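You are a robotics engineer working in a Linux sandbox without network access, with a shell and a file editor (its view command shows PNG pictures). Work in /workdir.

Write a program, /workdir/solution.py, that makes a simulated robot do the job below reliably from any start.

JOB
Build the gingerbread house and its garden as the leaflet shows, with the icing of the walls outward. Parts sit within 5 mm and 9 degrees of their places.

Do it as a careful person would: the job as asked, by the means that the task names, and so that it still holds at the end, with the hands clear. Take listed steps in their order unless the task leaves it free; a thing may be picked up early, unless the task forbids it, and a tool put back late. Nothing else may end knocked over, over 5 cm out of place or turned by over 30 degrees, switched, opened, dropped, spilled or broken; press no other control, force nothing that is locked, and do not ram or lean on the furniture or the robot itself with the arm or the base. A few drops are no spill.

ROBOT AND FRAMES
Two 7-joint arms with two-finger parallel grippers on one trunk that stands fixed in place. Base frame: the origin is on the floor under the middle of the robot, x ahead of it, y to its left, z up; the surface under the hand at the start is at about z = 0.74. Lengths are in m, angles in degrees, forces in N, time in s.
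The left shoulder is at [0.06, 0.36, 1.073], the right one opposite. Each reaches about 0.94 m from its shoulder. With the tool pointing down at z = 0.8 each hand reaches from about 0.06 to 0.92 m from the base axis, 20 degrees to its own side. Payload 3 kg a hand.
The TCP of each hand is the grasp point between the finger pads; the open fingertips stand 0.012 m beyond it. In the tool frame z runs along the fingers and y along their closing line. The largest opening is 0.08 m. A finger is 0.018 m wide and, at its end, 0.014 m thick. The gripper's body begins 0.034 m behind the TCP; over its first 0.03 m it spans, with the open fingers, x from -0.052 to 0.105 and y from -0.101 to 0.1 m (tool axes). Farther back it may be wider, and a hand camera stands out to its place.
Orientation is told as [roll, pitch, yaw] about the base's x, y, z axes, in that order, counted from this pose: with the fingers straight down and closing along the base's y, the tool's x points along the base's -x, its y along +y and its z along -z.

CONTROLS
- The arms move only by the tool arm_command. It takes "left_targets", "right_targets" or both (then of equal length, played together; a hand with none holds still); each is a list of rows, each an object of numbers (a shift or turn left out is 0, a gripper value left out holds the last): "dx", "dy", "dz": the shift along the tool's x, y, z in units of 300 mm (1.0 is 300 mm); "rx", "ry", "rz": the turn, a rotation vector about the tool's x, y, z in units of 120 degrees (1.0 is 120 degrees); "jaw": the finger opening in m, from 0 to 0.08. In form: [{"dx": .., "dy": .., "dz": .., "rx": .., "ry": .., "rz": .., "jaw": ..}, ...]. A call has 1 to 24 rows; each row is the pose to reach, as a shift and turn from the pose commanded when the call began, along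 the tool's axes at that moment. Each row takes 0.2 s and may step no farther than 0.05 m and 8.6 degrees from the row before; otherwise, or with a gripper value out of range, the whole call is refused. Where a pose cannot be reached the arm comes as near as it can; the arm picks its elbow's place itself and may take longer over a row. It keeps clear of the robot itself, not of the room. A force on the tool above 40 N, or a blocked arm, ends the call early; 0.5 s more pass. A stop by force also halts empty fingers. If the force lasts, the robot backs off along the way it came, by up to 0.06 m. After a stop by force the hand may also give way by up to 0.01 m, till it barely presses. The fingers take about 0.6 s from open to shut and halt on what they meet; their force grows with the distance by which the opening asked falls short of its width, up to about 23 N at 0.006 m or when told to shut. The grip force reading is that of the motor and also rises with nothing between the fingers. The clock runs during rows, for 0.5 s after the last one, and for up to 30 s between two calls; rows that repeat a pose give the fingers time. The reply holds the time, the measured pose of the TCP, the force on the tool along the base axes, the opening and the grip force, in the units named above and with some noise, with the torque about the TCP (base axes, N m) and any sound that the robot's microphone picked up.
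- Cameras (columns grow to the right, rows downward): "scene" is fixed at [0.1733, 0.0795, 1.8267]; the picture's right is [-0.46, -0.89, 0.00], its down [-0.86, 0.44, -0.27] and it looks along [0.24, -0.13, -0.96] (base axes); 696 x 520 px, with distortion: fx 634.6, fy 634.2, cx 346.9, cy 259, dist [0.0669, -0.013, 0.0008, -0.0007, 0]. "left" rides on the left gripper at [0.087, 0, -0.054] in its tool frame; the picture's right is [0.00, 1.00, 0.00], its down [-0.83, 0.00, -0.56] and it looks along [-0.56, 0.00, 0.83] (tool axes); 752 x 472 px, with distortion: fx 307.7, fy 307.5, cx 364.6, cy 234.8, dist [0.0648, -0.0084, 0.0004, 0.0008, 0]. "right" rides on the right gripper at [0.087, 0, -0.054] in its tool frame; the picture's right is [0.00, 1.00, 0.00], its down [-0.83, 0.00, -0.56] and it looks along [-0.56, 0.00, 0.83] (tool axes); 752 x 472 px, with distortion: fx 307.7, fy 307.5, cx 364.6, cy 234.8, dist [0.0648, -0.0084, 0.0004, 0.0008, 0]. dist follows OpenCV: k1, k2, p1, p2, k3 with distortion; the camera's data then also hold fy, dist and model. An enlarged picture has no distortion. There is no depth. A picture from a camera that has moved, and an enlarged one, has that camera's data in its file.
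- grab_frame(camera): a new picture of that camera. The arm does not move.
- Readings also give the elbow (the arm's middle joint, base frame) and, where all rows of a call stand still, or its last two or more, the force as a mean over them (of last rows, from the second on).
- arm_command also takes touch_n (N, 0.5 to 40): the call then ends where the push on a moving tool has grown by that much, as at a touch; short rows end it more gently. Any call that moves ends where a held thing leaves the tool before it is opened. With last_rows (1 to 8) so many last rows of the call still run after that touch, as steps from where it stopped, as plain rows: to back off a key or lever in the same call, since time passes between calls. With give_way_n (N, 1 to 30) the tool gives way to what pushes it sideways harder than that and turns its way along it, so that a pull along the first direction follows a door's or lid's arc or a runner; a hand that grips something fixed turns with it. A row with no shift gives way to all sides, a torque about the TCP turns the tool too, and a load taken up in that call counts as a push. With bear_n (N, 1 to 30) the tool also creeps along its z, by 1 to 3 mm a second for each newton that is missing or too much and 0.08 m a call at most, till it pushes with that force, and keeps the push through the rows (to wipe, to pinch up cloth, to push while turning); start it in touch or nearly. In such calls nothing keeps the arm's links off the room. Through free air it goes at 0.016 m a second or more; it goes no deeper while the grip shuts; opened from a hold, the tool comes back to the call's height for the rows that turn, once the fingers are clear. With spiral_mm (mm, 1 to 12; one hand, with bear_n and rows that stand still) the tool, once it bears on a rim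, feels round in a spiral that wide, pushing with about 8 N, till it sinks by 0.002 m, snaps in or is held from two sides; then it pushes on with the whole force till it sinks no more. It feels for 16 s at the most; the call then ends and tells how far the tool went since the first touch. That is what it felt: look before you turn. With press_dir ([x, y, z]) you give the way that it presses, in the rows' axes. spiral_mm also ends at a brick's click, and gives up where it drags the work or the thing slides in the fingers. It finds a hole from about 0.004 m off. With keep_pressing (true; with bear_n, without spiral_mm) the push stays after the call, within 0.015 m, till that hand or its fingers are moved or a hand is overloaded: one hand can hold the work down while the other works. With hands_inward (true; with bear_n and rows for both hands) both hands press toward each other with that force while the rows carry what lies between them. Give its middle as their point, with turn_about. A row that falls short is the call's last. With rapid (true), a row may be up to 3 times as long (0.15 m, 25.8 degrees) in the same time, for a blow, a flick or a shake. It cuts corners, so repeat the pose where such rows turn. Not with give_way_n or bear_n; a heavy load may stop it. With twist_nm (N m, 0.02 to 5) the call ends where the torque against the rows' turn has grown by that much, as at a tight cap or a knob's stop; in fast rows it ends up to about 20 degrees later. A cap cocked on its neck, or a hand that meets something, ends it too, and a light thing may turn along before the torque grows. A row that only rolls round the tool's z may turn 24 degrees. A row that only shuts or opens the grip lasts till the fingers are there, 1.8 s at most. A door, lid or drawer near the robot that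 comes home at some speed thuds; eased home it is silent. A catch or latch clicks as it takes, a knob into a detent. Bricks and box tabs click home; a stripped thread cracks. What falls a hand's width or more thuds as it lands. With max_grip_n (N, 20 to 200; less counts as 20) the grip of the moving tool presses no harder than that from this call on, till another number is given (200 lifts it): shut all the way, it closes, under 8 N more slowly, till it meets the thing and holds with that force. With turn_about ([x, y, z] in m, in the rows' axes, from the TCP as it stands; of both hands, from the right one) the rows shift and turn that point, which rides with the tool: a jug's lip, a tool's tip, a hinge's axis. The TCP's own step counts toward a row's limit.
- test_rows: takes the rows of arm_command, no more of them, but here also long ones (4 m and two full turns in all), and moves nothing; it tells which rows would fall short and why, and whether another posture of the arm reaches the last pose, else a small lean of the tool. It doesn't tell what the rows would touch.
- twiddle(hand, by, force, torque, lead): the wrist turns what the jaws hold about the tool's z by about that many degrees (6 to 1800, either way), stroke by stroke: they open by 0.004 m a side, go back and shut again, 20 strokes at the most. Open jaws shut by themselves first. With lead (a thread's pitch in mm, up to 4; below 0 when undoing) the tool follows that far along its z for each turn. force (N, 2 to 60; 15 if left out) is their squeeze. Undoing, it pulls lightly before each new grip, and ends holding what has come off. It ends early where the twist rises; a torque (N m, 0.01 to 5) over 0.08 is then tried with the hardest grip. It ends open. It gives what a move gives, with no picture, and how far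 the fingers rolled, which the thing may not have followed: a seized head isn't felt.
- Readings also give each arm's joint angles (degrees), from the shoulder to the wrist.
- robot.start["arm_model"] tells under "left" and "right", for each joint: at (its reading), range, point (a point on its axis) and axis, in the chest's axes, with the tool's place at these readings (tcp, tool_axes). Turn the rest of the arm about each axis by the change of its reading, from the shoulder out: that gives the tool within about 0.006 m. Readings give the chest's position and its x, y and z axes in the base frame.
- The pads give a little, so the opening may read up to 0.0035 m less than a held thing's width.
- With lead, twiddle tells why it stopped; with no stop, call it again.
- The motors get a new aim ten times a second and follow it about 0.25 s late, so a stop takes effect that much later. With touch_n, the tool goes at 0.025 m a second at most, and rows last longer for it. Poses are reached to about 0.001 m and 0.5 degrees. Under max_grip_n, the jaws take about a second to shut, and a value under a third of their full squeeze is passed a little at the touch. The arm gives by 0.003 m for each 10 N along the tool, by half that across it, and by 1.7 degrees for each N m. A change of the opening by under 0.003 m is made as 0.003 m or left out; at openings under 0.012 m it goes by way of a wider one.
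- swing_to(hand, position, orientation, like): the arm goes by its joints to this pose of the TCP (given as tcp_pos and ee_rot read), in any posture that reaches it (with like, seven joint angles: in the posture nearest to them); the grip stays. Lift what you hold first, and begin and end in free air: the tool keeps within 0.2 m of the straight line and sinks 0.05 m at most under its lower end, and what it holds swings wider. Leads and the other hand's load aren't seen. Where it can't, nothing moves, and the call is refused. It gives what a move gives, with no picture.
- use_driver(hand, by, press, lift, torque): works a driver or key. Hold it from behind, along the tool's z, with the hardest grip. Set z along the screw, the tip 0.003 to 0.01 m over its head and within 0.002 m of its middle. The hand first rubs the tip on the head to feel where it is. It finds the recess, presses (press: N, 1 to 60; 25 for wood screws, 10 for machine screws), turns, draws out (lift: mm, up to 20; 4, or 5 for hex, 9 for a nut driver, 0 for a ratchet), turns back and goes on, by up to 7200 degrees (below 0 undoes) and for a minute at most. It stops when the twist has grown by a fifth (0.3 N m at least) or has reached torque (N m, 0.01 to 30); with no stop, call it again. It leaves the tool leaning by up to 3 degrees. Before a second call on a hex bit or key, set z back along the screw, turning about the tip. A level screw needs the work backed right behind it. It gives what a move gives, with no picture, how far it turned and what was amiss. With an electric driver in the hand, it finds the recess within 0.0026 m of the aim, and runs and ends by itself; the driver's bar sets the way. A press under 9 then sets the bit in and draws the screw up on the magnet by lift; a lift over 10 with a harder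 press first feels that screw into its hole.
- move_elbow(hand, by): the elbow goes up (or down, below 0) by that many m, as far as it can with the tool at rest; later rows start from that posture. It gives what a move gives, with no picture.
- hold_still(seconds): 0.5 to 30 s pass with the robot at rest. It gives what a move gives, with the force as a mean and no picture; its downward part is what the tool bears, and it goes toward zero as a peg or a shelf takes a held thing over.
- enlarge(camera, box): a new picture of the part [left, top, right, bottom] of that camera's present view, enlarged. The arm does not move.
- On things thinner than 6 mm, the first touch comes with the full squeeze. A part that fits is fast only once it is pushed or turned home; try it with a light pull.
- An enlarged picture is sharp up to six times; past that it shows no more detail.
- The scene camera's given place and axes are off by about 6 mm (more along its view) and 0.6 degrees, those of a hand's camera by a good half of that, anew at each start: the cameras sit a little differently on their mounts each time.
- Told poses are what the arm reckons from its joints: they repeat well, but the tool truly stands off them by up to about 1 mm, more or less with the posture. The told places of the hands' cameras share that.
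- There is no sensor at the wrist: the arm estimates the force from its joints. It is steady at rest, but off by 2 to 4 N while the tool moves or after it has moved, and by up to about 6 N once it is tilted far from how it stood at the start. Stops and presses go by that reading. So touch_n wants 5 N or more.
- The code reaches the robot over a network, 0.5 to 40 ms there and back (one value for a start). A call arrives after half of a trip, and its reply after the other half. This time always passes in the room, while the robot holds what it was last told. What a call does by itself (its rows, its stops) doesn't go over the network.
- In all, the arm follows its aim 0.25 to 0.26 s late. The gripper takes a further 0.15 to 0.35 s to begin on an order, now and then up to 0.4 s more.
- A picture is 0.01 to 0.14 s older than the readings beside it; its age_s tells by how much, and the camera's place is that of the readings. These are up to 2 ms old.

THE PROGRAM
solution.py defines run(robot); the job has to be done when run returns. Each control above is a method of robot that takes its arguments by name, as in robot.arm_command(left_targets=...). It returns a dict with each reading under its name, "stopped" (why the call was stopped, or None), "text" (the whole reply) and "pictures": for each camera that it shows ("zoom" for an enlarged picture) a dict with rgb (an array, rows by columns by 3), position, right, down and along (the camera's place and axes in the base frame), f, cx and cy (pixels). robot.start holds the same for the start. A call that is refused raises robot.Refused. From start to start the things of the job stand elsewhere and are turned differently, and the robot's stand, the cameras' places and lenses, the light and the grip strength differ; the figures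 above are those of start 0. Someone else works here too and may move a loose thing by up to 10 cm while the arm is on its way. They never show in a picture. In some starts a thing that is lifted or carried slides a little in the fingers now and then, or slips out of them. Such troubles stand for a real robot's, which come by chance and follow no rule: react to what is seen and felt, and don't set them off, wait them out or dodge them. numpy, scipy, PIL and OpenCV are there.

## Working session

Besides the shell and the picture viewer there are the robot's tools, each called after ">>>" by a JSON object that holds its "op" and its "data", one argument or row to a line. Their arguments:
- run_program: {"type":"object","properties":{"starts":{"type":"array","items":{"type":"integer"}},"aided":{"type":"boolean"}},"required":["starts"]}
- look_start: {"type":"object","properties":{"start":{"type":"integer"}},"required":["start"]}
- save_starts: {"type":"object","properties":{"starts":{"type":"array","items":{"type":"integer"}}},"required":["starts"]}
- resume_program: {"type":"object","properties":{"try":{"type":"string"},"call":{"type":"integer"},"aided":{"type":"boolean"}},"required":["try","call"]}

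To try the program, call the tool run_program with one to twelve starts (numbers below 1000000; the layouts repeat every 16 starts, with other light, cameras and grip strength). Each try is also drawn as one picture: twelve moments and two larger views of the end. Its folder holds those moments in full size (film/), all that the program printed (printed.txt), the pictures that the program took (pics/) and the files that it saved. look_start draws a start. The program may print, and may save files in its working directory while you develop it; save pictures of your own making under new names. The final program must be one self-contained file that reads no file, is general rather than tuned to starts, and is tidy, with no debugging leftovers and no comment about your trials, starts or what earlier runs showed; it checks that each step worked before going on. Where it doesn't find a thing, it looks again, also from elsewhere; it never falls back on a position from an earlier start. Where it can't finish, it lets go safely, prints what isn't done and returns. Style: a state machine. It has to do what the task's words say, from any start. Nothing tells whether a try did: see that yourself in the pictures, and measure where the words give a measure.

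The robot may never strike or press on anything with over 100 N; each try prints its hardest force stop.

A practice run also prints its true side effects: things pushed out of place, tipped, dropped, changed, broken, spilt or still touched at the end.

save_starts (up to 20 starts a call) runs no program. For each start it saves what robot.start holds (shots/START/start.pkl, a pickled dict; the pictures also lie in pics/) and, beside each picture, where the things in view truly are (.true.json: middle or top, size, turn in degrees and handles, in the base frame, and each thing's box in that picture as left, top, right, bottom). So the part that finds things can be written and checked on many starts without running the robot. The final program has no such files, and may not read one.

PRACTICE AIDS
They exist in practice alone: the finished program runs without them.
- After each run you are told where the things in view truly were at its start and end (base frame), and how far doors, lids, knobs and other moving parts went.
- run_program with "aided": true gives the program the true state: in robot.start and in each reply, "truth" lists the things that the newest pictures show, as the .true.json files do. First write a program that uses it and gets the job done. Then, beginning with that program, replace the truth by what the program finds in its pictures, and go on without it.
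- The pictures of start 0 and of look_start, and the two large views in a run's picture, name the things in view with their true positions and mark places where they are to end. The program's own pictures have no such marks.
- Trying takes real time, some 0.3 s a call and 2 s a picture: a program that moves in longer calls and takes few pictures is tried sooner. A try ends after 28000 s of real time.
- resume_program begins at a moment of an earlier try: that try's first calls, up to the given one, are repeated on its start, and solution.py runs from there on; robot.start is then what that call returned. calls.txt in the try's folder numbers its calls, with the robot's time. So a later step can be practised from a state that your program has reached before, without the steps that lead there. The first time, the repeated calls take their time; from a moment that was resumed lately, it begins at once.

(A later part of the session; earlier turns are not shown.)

```bash
cd /workdir/dev; wc -l src/*.py; cat src/00*.py src/10*.py src/20*.py
```

```text
    92 src/10_geometry.py
   188 src/20_shapes.py
   306 src/30_vision.py
    83 src/35_search.py
   160 src/40_parts.py
   207 src/50_arm.py
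   284 src/60_plan.py
   350 src/65_world.py
   387 src/70_job.py
  2057 total
"""Builds the gingerbread house and its garden.

The job is a state machine (class Job): survey the table, then for each part of the leaflet
find it, plan a grip, pick it, carry it, seat it and verify it.  Things are found by fitting
their shapes to the pictures of the hand cameras, which are calibrated on the holes of the base.

Lengths are in mm and angles in degrees; a pose is a 4x4 matrix in the robot's base frame.
"""
import itertools
from collections import namedtuple
from enum import Enum
from functools import cached_property

import cv2
import numpy as np
from scipy import ndimage
from scipy.optimize import least_squares
from scipy.spatial import ConvexHull
from scipy.spatial.transform import Rotation


# ------------------------------------------------------------------------------------- geometry

def frame(place=(0, 0, 0), rx=0.0, ry=0.0, rz=0.0):
    """The pose at a place, turned about x, y and z in that order."""
    pose = np.eye(4)
    pose[:3, :3] = Rotation.from_euler("xyz", [rx, ry, rz], degrees=True).as_matrix()
    pose[:3, 3] = place
    return pose


def twist(vector):
    """The pose (or poses) of a shift and a rotation vector."""
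    vector = np.asarray(vector, float)
    pose = np.zeros(vector.shape[:-1] + (4, 4))
    pose[..., :3, :3] = Rotation.from_rotvec(vector[..., 3:], degrees=True).as_matrix()
    pose[..., :3, 3] = vector[..., :3]
    pose[..., 3, 3] = 1
    return pose


def offset(origin, pose):
    """The shift and the rotation vector that lead from origin to pose, in the axes of origin."""
    step = inverse(origin) @ pose
    return np.r_[step[:3, 3], Rotation.from_matrix(step[:3, :3]).as_rotvec(degrees=True)]


def inverse(pose):
    return np.linalg.inv(pose)


def moved(pose, points):
    """The points, given in the frame of a pose (or of several), in the frame outside it."""
    points = np.asarray(points, float)
    if pose.ndim == 2:
        return points @ pose[:3, :3].T + pose[:3, 3]
    return points @ pose[:, :3, :3].transpose(0, 2, 1) + pose[:, None, :3, 3]


def shifted(pose, shift):
    pose = pose.copy()
    pose[..., :3, 3] += shift
    return pose


def raised(pose, height):
    return shifted(pose, (0, 0, height))


def norm(vectors):
    return np.linalg.norm(vectors, axis=-1)


def unit(vectors):
    return vectors / (norm(vectors)[..., None] + 1e-12)


def angle(a, b):
    return np.degrees(np.arccos(np.clip((unit(np.asarray(a, float)) * unit(np.asarray(b, float))).sum(-1), -1, 1)))


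def heading(vector):
    return np.degrees(np.arctan2(vector[1], vector[0]))


def ramp(value, zero, one):
    return np.clip((value - zero) / (one - zero), 0, 1)


UP = np.array([0.0, 0.0, 1.0])
DOWN = frame(ry=180)
HALF_TURN = frame(rz=180)


# --------------------------------------------------------------------------------------- shapes

GINGER, WOOD, RED, GREEN, YELLOW, WHITE, DARK = (1 << bit for bit in range(7))
STRIPED = RED | WHITE

Rim = namedtuple("Rim", "point tangent outward faces colour")


class Shape:
    """A solid made of convex pieces, each a cloud of corners with a colour, and of dark holes in its top.

    It looks the same after each of spins equal turns about its z.
    """

    def __init__(self, pieces, holes=(), spins=1, spacing=2.5, rim_above=-np.inf):
        self.pieces = [np.asarray(corners, float) for corners, _ in pieces]
        self.colours = np.array([colour for _, colour in pieces])
        self.corners = np.vstack(self.pieces)
        self.centre = (self.corners.min(0) + self.corners.max(0)) / 2
        self.radius = norm(self.corners - self.centre).max()
        self.holes = holes
        self.spins = np.array([frame(rz=360 * k / spins) for k in range(spins)])
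        self.hulls = [ConvexHull(corners) for corners in self.pieces]
        self.planes = [np.unique(hull.equations.round(5), axis=0) for hull in self.hulls]
        samples = [sample for hull, colour in zip(self.hulls, self.colours)
                   for sample in self._edges(hull, colour, spacing) if sample[0][2] > rim_above]
        samples += [sample for hole in holes for sample in self._hole(hole)]
        self.rim = Rim(*(np.array(column) for column in zip(*samples)))
        self.core, self.core_colour = self._core()

    @staticmethod
    def _edges(hull, colour, spacing):
        for face, (corners, neighbours) in enumerate(zip(hull.simplices, hull.neighbors)):
            for opposite, other in enumerate(neighbours):
                normals = hull.equations[[face, other], :3]
                if other > face and normals[0] @ normals[1] < 0.9999:
                    a, b = hull.points[np.delete(corners, opposite)]
                    for point in along(a, b, spacing):
                        yield point, unit(b - a), normals.sum(0), normals, colour

    @staticmethod
    def _hole(outline):
        for a, b in zip(outline, np.roll(outline, -1, 0)):
            outward = np.cross(unit(b - a), UP)
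            for point in along(a, b, 3.0):
                yield point, unit(b - a), outward, (UP - 1.5 * outward, -UP), DARK

    def _core(self):
        """Points spread through the solid, with their colours."""
        random = np.random.default_rng(0)
        share = np.array([hull.area for hull in self.hulls])
        points, colours = [], []
        for corners, planes, colour, count in zip(self.pieces, self.planes, self.colours, 80 * share / share.sum()):
            cloud = random.uniform(corners.min(0), corners.max(0), (2000, 3))
            cloud = cloud[(cloud @ planes[:, :3].T + planes[:, 3]).max(1) < -1.0]
            gap = norm(cloud - cloud.mean(0))
            for _ in range(max(int(count), 6)):
                points.append(cloud[np.argmax(gap)])
                colours.append(colour)
                gap = np.minimum(gap, norm(cloud - points[-1]))
        return np.array(points), np.array(colours)

    @cached_property
    def skin(self):
        """The corners, and points along the edges and over the faces."""
        faces = [along(start, end, 5.0) for hull in self.hulls for a, b, c in hull.points[hull.simplices]
                 for start, end in zip(np.linspace(a, b, 24), np.linspace(a, c, 24))]
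        return np.vstack([thinned(self.corners, 2.0), thinned(self.rim.point, 3.5), thinned(np.vstack(faces), 8.0)])


class Body:
    """A shape at a pose."""

    def __init__(self, shape, pose=None):
        self.shape, self.pose = shape, pose

    @property
    def centre(self):
        return moved(self.pose, self.shape.centre)


def difference(shape, pose, other):
    """How far the shape's middle is shifted between two poses, and the least angle by which it is turned."""
    shift = norm(moved(pose, shape.centre) - moved(other, shape.centre))
    if len(shape.spins) > 2:
        turn = angle(pose[:3, 2], other[:3, 2])
        return shift, min(turn, 180 - turn) if shape is STICK else turn
    return shift, min(norm(offset(pose @ spin, other)[3:]) for spin in shape.spins)


def along(a, b, spacing):
    count = max(1, int(round(norm(b - a) / spacing)))
    return a + (np.arange(count)[:, None] + 0.5) / count * (b - a)


def thinned(points, spacing):
    return points[np.unique(np.round(points / spacing), axis=0, return_index=True)[1]]


def box(xs, ys, zs):
    return np.array(list(itertools.product(xs, ys, zs)), float)


def turned(profile, sides=20):
    """The corners of a solid of revolution about z, from (radius, height) pairs."""
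    turns = np.arange(sides) * 2 * np.pi / sides
    return np.array([(r * np.cos(a), r * np.sin(a), z) for r, z in profile for a in turns])


def rod(a, b, radius):
    axis = unit(np.subtract(b, a))
    side = unit(np.cross(axis, (0.0, 1.0, 0.0)))
    ring = turned([(radius, 0)], 12) @ np.array([side, np.cross(axis, side), axis])
    return np.vstack([ring + a, ring + b])


def slab(half_x, half_y, radius, bottom, top=0.0):
    ring = turned([(radius, bottom), (radius, top)], 16) @ frame(rz=11.25)[:3, :3]
    return ring + np.sign(ring) * (half_x - radius, half_y - radius, 0)


def biscuit(middles, sides=(), tab=None):
    """A plate in the xz plane, from the right halves of its middle pieces and from its pieces on the right."""
    outlines = [[(sign * x, z) for x, z in half for sign in (1, -1)] for half in middles]
    outlines += [[(sign * x, z) for x, z in side] for side in sides for sign in (1, -1)]
    pieces = [[(x, y, z) for x, z in outline for y in (-4, 4)] for outline in outlines]
    if tab:
        pieces.append(np.vstack([box((-tab, tab), (-4, 4), (0, -11)), box((3 - tab, tab - 3), (-1.5, 1.5), (-14,))]))
    return Shape([(corners, GINGER) for corners in pieces], spins=2)


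def slot(x, y, half_x, half_y):
    return np.array([(x + i * half_x, y + j * half_y, -1.3) for i, j in ((1, 1), (-1, 1), (-1, -1), (1, -1))])


def bore(x, y, radius):
    return turned([(radius, -1.3)], 16 if radius > 4 else 10) + (x, y, 0)


def cane():
    bend = [(12 - 12 * np.cos(a), 0, 46 + 12 * np.sin(a)) for a in np.linspace(0, np.pi, 7)]
    spine = np.array([(0, 0, -14)] + bend + [(24, 0, 39.5)], float)
    return Shape([(rod(a - unit(b - a) * (a[2] > 0), b, 4.9), STRIPED) for a, b in zip(spine, spine[1:])])


GABLE = biscuit([[(46, 0), (46, 63.3), (2.2, 94)]],
                [[(46, 38), (58.5, 45.5), (56, 56.3), (46, 63.3)],
                 [(58.5, 45.5), (66.5, 57.5), (61, 61.5), (56, 56.3)]], tab=30)
WALL = biscuit([[(41, 0), (41, 60)]], tab=24)
FENCE = biscuit([[(38, 0), (38, 24)]], [[(x - 9.5, 24), (x + 9.5, 24), (x, 32)] for x in (9.5, 28.5)], tab=22)
LOWER_TREE = biscuit([[(31, 0), (31, 2), (17, 22)], [(25.5, 22), (20, 31)]],
                     [[(4.6, 31), (20, 31), (12, 44), (4.6, 44)], [(4.6, 44), (19.5, 44), (7.3, 64), (4.6, 64)]], tab=14)
UPPER_TREE = biscuit([[(20, 31), (12, 44)], [(19.5, 44), (0.3, 76)]],
                     [[(4.6, 0), (31, 0), (31, 2), (17, 22), (4.6, 22)], [(4.6, 22), (25.5, 22), (20, 31), (4.6, 31)]])
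ROOF = Shape([(turned([(10, 7), (10, 19.5), (8, 22)]), RED), (box((-33, 33), (-62, 62), (0, 7)), GINGER)],
             spins=2)
STICK = Shape([(turned([(7, -60), (7, 60)]), STRIPED)], spins=24)
CANE = cane()
LOLLIPOP = Shape([(moved(frame(rx=90), turned([(13, -5), (15, -3), (15, 3), (13, 5)], 28)), YELLOW),
                  (turned([(2.3, -60), (2.3, -14)], 10), WHITE)], spins=2)
GUMDROP_PROFILE = [(8.5, 0), (9, 1), (8.6, 14), (7.8, 17.5), (6.2, 20)]
RED_GUMDROP = Shape([(turned(GUMDROP_PROFILE), RED)], spins=24)
GREEN_GUMDROP = Shape([(turned(GUMDROP_PROFILE), GREEN)], spins=24)

BASE_HOLES = ([slot(0, y, 30.5, 4.25) for y in (-16, 76)] + [bore(-116, -38, 2.8)]
              + [hole for side in (-1, 1) for hole in (
                  slot(42 * side, 30, 4.25, 24.5), slot(108 * side, 44, 14.5, 4.25), slot(98 * side, -90, 22.5, 4.25),
                  bore(21 * side, -52, 9.7), bore(21 * side, -90, 9.7), bore(62 * side, -52, 5.1))])
BASE_HEIGHT, TRAY_HEIGHT = 20.0, 18.0
BASE = Shape([(slab(146.8, 106.8, 15, -BASE_HEIGHT), WHITE), (slab(150, 110, 15, -BASE_HEIGHT, -15), WHITE)],
             BASE_HOLES, spacing=8, rim_above=-0.1)
RACK = Shape([(slab(110, 145, 8, -TRAY_HEIGHT), WOOD)], spacing=6)
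BOARD = Shape([(slab(110, 145, 8, -TRAY_HEIGHT), WOOD)]
              + [(box((x - 4, x + 4), (y - 2.5, y + 2.5), (0, 8)), 0) for x in (-45, 45) for y in (-27.5, -8.5)],
              spacing=6)
LEAFLET = Shape([([(x, y, z) for x in (-230, 230) for y, z in ((0, 0), (120, 275), (150, 275), (260, 0))], WHITE)],
                spacing=50)
NEIGHBOURS = Shape([(box((-700, -160), (-250, 400), (-TRAY_HEIGHT, 60)), 0)], spacing=200)

FINGER = Shape([(box((-9, 9), (0, 14.5), (-7, 12)), DARK),
                (np.vstack([box((-9, 9), (2, 15), (-7,)), box((-10.5, 10.5), (2, 26), (-25, -34))]), WHITE)])
PALM = Shape([(np.vstack([box((-19, 19), (-101, 101), (-34,)), box((-31, 31), (-101, 101), (-100, -110))]), WHITE),
              (box((-52, -20), (-16, 16), (-46, -82)), DARK),
              ([(x, y, -h) for x, h in ((76, 62), (97, 49), (111, 69), (91, 83)) for y in (-14, 14)], DARK),
              ([(x, y, -h) for x, h in ((25, 88), (25, 102), (80, 66), (90, 80)) for y in (-10, 10)], DARK),
              (turned([(46, -105), (46, -160)], 12), WHITE)], spacing=4)cat: 'src/00*.py': No such file or directory
```

```bash
cd /workdir/dev; cat src/70_job.py
```

```text
# ------------------------------------------------------------------------------------------ job

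State = Enum("State", "SURVEY NEXT CHOOSE SEARCH STUDY PLAN DRAG PICK CARRY ALIGN MEASURE SEAT RELEASE VERIFY "
                      "INSPECT RECOVER LET_GO PARK DONE")


class Job:
    """The state machine.  Each state is a method that returns the next state or raises a Setback."""

    PATIENCE = 12

    def __init__(self, robot):
        self.world = World(Rig(robot))
        self.strategy = Strategy(self.world)
        self.surveyed, self.inspections = False, 0
        # The present step: the part that it needs, and the part that is being moved for it.
        self.step, self.setbacks, self.searches = None, 0, 0
        self.needed = self.part = self.last_seen = None
        # The present move: its plan, where the part came from, and how it is being set down.
        self.route = self.origin = self.arm = self.wide = None
        self.stance = self.seat_pose = self.height = None
        self.drift, self.seatings, self.short = np.eye(4), 0, 0.0
        self.hold_doubted = self.hold_measured = self.base_checked = False

    def run(self):
        state = State.SURVEY
        while state is not State.DONE:
            try:
                state = getattr(self, state.name.lower())()
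            except Setback as setback:
                print(f"{self.step.kind.name if self.step else 'table'}, {state.name.lower()}: {setback}")
                self.setbacks += 1
                following = State.RECOVER if self.setbacks < self.PATIENCE + 3 else State.LET_GO
                state = {State.LET_GO: State.PARK, State.PARK: State.DONE}.get(state, following)
        for step in self.steps_left():
            print(f"Not done: {step.kind.name}")

    def steps_left(self):
        return [step for step in STEPS if not any(part.step is step for part in self.world.parts)]

    def candidates(self):
        return [part for part in self.world.parts if part.kind is self.step.kind and part.step is None]

    # Finding out what to do.

    def survey(self):
        self.world.survey()
        self.surveyed = True
        return State.NEXT

    def next(self):
        left = self.steps_left()
        self.step, self.setbacks, self.searches, self.last_seen = left[0] if left else None, 0, 0, None
        for arm in self.world.arms:
            arm.mishaps = []
        return State.CHOOSE if left else State.INSPECT

    def choose(self):
        """Of the parts that would do for the step, takes the easiest; but first one that the step would wall in."""
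        parts = [part for part in self.candidates() if part.pose is not None]
        if self.setbacks >= self.PATIENCE:
            return State.PARK
        if len(parts) < sum(step.kind is self.step.kind for step in self.steps_left()) and not (parts and self.searches):
            return State.SEARCH
        goal = self.strategy.goal(self.step)

        def effort(part):
            if norm(part.pose[:3, 3] - goal.pose[:3, 3]) < 45:
                return 0
            plan = self.strategy.direct(part, goal)
            return plan.cost if plan else 99 - part.centre[2] / 100

        self.needed = min(parts, key=effort) if len(parts) > 1 else parts[0]
        self.part = self.strategy.endangered(self.step) or self.needed
        return State.PLAN if self.part.slab is self.world.rack else State.STUDY

    def search(self):
        """Looks for the step's parts, first where one was last seen and then farther and farther from there."""
        world, from_rack = self.world, any(self.step.kind is kind for kind, _ in RACK_PARTS)
        near = self.last_seen if self.last_seen is not None else (world.rack if from_rack else world.board).centre
        places = [(slab, np.array((x, 0, 0))) for slab in world.slabs for x in (0, 150, -150)]
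        places += [(world.board, np.array((0, -170, 0))), (world.rack, np.array((0, 170, 0)))]
        places.sort(key=lambda place: norm(place[0].centre + place[1] - near) + norm(place[1]))
        slab, aside = places[self.searches % len(places)]
        self.searches += 1
        if self.searches == 2:
            world.recheck()
        world.sweep(slab, [part for part in world.parts if part in world.waiting() or part in self.candidates()], aside)
        if all(part.pose is None for part in self.candidates()):
            raise Setback("not found")
        return State.CHOOSE

    def study(self):
        """Looks closely at the chosen part, to know just how it lies."""
        part = self.part
        self.last_seen = part.centre
        found = self.world.fit_part(part, self.world.study(part))
        if found.quality > (0.35 if part.slab else 0.55):
            part.pose = found.pose
            return State.PLAN
        self.setbacks += 0.5
        if self.world.recheck():
            return State.CHOOSE
        part.pose = part.slab = None
        return State.SEARCH

    def plan(self):
        """Plans to bring the part to its place, to set it down in a better way first or to clear what hinders it."""
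        part, strategy, due = self.part, self.strategy, self.part is self.needed
        if due and self.world.in_place(part.kind, part.pose, self.step):
            part.slab, part.step = self.world.base, self.step
            return State.NEXT
        goal = strategy.goal(next(step for step in self.steps_left() if step.kind is part.kind))
        self.route = strategy.direct(part, goal) if due else None
        if part.detours < 5 and (not self.route or self.route.cost > 9):
            bound = self.route.cost + 1 if self.route else np.inf
            self.route = strategy.detour(part, goal, None if due else self.needed, bound) or self.route
        if self.route:
            return State.PICK
        if not due:
            part.detours += 1
            return State.CHOOSE
        self.part = strategy.obstacle(part) or part
        return State.DRAG if self.part is part else State.STUDY

    # Moving a part.

    def approach(self, arm, stance, opening):
        """Brings the hand over the part and looks at it once more.  Returns the tool's pose for it, None if it is gone."""
        world, part = self.world, self.part
        self.arm, self.wide, self.height, self.last_seen = arm, opening, None, part.centre
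        arm.mishaps.append(stance.tool)
        arm.grip(opening)
        above = raised(backed_off(stance.tool), 35)
        joints = arm.chain.follow(stance.joints, above)
        world.bring(arm, above, stance.joints if joints is None else joints)
        view = arm.look(part.centre, part.shape.radius + 15)
        found = fit(part, [view], world.scene(part), (1, 1, 0.3, 0.3, 0.3, 1), (4, 2.5, 1.5), frame(part.centre))
        if found.quality < 0.4 and view.fill(part, world.scene(part))[1] > 0.25:
            self.setbacks += 1
            return None
        return shifted(stance.tool, (found.quality > 0.4) * (moved(found.pose, part.shape.centre) - part.centre))

    def drag(self):
        """Draws a part that lies too tight for the fingers to where there is room, with their tips on top of it."""
        part = self.part
        way = None if part.slab else self.strategy.drag(part)
        if not way:
            raise Setback("no grip would do")
        arm, stance, shift = way
        tool = self.approach(arm, stance, 0)
        if tool is not None:
            arm.move(raised(tool, 8), 5, touch=10)
            arm.glide(tool, 1.5, touch=6)
            arm.command(arm.rows(arm.tool, 1) * 3 + arm.rows(shifted(arm.tool, shift), 7)[:21], bear_n=5)
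            arm.move(raised(arm.tool, 45), 5)
            part.pose = shifted(part.pose, (arm.tool - tool)[:3, 3] * (1, 1, 0))
            self.setbacks += 1
        return State.STUDY if self.setbacks < self.PATIENCE else State.PARK

    def pick(self):
        """Grips the part and lifts it."""
        part, (_, arm, hold, stance, target) = self.part, self.route
        tool = self.approach(arm, stance, hold.width + 2 * stance.gap)
        if tool is None:
            return State.STUDY if self.setbacks < self.PATIENCE else State.PARK
        arm.move(backed_off(tool), 5, touch=10)
        arm.move(tool, 2.5, touch=8)
        arm.pinch(hold.width)
        if not (arm.gripping and -5.5 < arm.opening - hold.width < 2.5 and arm.opening > 2):
            raise Setback(f"the fingers closed to {arm.opening:.0f} mm")
        arm.mishaps.pop()
        arm.load, arm.held, self.seatings = part, inverse(hold.tool), 0
        self.hold_doubted, self.base_checked = part.pegged and target.depth > 0, False
        self.origin = Target(part.pose, part.slab, part.kind.depth * bool(part.slab), ((0.8, 0), (4, 1), (8, 2)))
        way, part.slab = part.pose[:3, 2] if self.origin.depth else UP, None
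        arm.move(shifted(arm.tool, way * 25), 4)
        return State.CARRY

    def check_hold(self):
        if not self.arm.gripping:
            raise Setback("the part slipped out of the fingers")
        self.part.pose = self.drift @ self.arm.tool @ self.arm.held
        self.last_seen = self.part.centre

    def tool_at(self, height, askew=False):
        """Where the tool has to be told to go for the held part to stand at a height over its place."""
        middle = frame(self.seat_pose[:3, 3])
        pose = raised(middle @ frame(rz=askew * self.route.target.turn) @ inverse(middle) @ self.seat_pose, height)
        return inverse(self.drift) @ pose @ inverse(self.arm.held)

    def carry(self):
        """Brings the part over its place, to where it hangs clear of all round it."""
        world, arm, part, target = self.world, self.arm, self.part, self.route.target
        self.drift, self.hold_measured = np.eye(4), False
        self.check_hold()
        planner = world.planner(arm)
        self.stance = planner.best_stance(planner.placings(part.kind, inverse(arm.held), self.route.hold.width, target))
        if not self.stance:
            self.seatings += 5
            raise Setback("the part cannot be set down with this grip")
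        self.seat_pose, self.wide = self.stance.tool @ arm.held, self.route.hold.width + 2 * self.stance.gap
        heights = np.arange(target.depth + 12, 150, 4)
        poses = np.array([self.tool_at(height, True) @ arm.held for height in heights])
        self.height = heights[np.argmax(planner.relief.clearance(moved(poses, part.shape.skin)) >= 7)]
        above = self.tool_at(self.height, True)
        self.seatings += 2
        arm.mishaps.append(self.stance.tool)
        if norm(offset(arm.tool, above)) < 25:
            arm.move(above, 4, touch=10)
        else:
            joints = arm.chain.follow(self.stance.joints, above)
            world.bring(arm, above, self.stance.joints if joints is None else joints)
        arm.mishaps.pop()
        self.seatings -= 2
        return State.ALIGN

    # Setting a part down.

    def look_at_place(self):
        """The view from the hand.  On the base, it tells how far the hand truly stands off its told pose."""
        world, view, before = self.world, self.arm.look(), self.world.base.pose
        if self.route.target.slab is world.base:
            if world.follow(world.base, [view]):
                self.seat_pose = world.base.pose @ inverse(before) @ self.seat_pose
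                self.drift = world.anchor(view, self.seat_pose[:3, 3])
            elif not self.base_checked:
                self.base_checked = not world.recheck()
                raise Setback("the base was not seen in its place")
        return view

    def has_slipped(self):
        """Whether the hand's camera shows the part to sit otherwise in the fingers than is believed."""
        view, part = self.look_at_place(), self.part
        self.check_hold()
        found = fit_either(part, [view], self.world.scene(part), (0.5, 0.4, 0.5, 0.4, 0.6, 0.4), (4, 0.6, 4, 1, 10, 1),
                           0.15, self.drift @ self.arm.tool)
        shift, turn = difference(part.shape, found.pose, part.pose)
        return shift > 2.5 or turn > 5

    def align(self):
        """Checks the part against its place, and lowers it to just over the mouth."""
        depth = self.route.target.depth
        self.check_hold()
        if (self.has_slipped() or self.hold_doubted) and not self.hold_measured:
            return State.MEASURE
        if self.height < depth + 25:
            return State.SEAT
        self.arm.move(self.tool_at(self.height - 4, True), 3, touch=8)
        self.height = depth + 12
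        self.arm.move(self.tool_at(self.height, True), 2.5, touch=7)
        return State.ALIGN

    def measure(self):
        """Finds how the part sits in the fingers, with the other hand's camera looking at it from the side."""
        world, arm, part = self.world, self.arm, self.part
        self.height = max(self.height, self.route.target.depth + 32)
        arm.move(self.tool_at(self.height, True), 5, touch=10)
        view = self.look_at_place()
        self.check_hold()
        witness, tool = world.planner(arm.other), self.drift @ arm.tool
        witness.others = np.array([arm.joints, self.stance.joints])
        views = world.examine(part, view, witness)
        guesses = [(0, part.pose), (0.06, raised(part.pose, -7))]
        guesses += [(0.08, tool @ frame(ry=turn) @ arm.held) for turn in (-18, 18)]
        spread = np.array([2, 0.6, 2, 2.5, 5, 2.5]) * (1 if len(views) > 1 else 0.3)
        fits = [(fit(Body(part.shape, pose), views, world.scene(part), spread, (6, 4, 2.5, 1.5), tool), doubt)
                for doubt, pose in guesses]
        found = max(fits, key=lambda pair: pair[0].quality - pair[1])[0]
        if found.quality > 0.35:
            arm.held = inverse(tool) @ found.pose
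        self.hold_doubted, self.hold_measured = False, True
        return State.ALIGN

    def seat(self):
        """Lowers the part gently into its place; after two misses, each time a little to another side."""
        arm, target, drop = self.arm, self.route.target, self.stance.drop
        self.seatings += 1
        if self.seatings > 2:
            self.drift = shifted(self.drift, 1.4 * frame(rz=120 * self.seatings)[:3, 0])
        self.hold_doubted = True
        if target.turn:
            arm.move(self.tool_at(self.height - 2), 2, touch=10)
        arm.move(self.tool_at(max(target.depth, drop) + 5), 2, touch=7)
        goal = self.tool_at(drop)
        if not arm.glide(goal, 1.5, 7, self.tool_at(max(target.depth, drop) + 3)) and arm.tool[2, 3] > goal[2, 3] + 2:
            arm.glide(goal, 1.0, 9)
        self.check_hold()
        self.short = arm.tool[2, 3] - goal[2, 3]
        if self.short > np.clip(target.depth - 5.5 - drop, 2.5 if target.slab else 7, 8):
            raise Setback(f"the part was held up {self.short:.0f} mm over its place")
        if target.depth and self.seatings < 3 and self.has_slipped():
            raise Setback("the part has turned in the fingers")
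        return State.RELEASE

    def open_and_rise(self):
        arm, arm.load = self.arm, None
        arm.grip(self.wide)
        arm.move(backed_off(arm.tool), 5)
        arm.move(raised(arm.tool, 35), 10)

    def release(self):
        part, target = self.part, self.route.target
        part.pose, part.slab, part.detours = self.seat_pose, target.slab, part.detours + (not target.step)
        self.open_and_rise()
        return State.VERIFY if target.step else State.CHOOSE

    def verify(self):
        """Checks that the part sits in its place: from the hand as it stands and, in any doubt, also from the side."""
        world, part = self.world, self.part
        view = self.look_at_place()
        part.pose = shifted(self.seat_pose, -self.step.aside * world.base.pose[:3, 0])
        found, placed = world.judge(part, self.step, [view], 0.6)
        if not placed or self.short > 2:
            bar = 0.2 if part.kind.depth > 10 and self.short <= 2 else 0.45
            found, placed = world.judge(part, self.step, world.examine(part, view), bar)
        if not placed:
            self.condemn(part, found)
            raise Setback("the part does not sit in its place")
        part.pose, part.step = found.pose, self.step
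        return State.NEXT

    def condemn(self, part, found):
        """Takes back the belief that the part is built in."""
        near = norm(found.pose[:3, 3] - part.pose[:3, 3]) < 12 and part.kind.depth > 10
        part.pose, part.slab, part.step = found.pose if found.quality > 0.4 else None, part.slab if near else None, None

    def inspect(self):
        """Looks over the whole house, and does again what is no longer in its place."""
        world = self.world
        self.inspections += 1
        if self.inspections > 3:
            return State.PARK
        points = np.vstack([part.marks[::8] for part in world.parts])
        views = world.views_of(points, world.scene(), 4, (300,), (30, 50), None)
        if not world.follow(world.base, views) and world.recheck():
            return State.INSPECT
        for view in views:
            world.anchor(view, world.base.centre)
        for part in world.parts:
            if not world.judge(part, part.step, views, 0.45)[1]:
                closer = world.examine(part, None)
                found, placed = world.judge(part, part.step, closer, 0)
                missing = any(fill < 0.4 and shown > 0.3 for fill, shown in (view.fill(part, world.scene(part))
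                                                                             for view in closer))
                if missing or (found.quality > 0.5 and not placed):
                    print(f"{part.kind.name}: no longer in its place")
                    self.condemn(part, found)
        return State.NEXT if self.steps_left() else State.PARK

    # When things go wrong, and at the end.

    def recover(self):
        """After a setback: tries again with the part if it is still held, or puts it back; else begins the step anew."""
        arm = self.arm
        if not self.surveyed:
            return State.SURVEY if self.setbacks < 3 else State.PARK
        if arm and arm.load and arm.gripping:
            if self.height and norm((arm.tool @ arm.held - self.seat_pose)[:2, 3]) < 15:
                arm.move(raised(arm.tool, max(self.tool_at(self.height)[2, 3] - arm.tool[2, 3], 0)), 3)
            if self.route.target is not self.origin and (self.seatings >= 5 or self.setbacks >= self.PATIENCE):
                arm.mishaps.append(self.route.pick.tool)
                self.route, self.seatings = self.route._replace(target=self.origin), 0
            return State.CARRY
        if arm and arm.load:
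            self.part.pose = None
        if arm and (arm.load or arm.tool[2, 3] < self.world.table + 160):
            self.open_and_rise()
        return State.CHOOSE if self.step else State.INSPECT

    def let_go(self):
        """Lowers what is still held until it touches something, and leaves it there."""
        if self.arm and self.arm.load:
            self.arm.glide(raised(self.arm.tool, self.world.table + 15 - self.arm.tool[2, 3]), 3, touch=6)
            self.open_and_rise()
        return State.PARK

    def park(self):
        for arm in self.world.arms:
            self.world.park(arm)
        return State.DONE


def run(robot):
    Job(robot).run()
```

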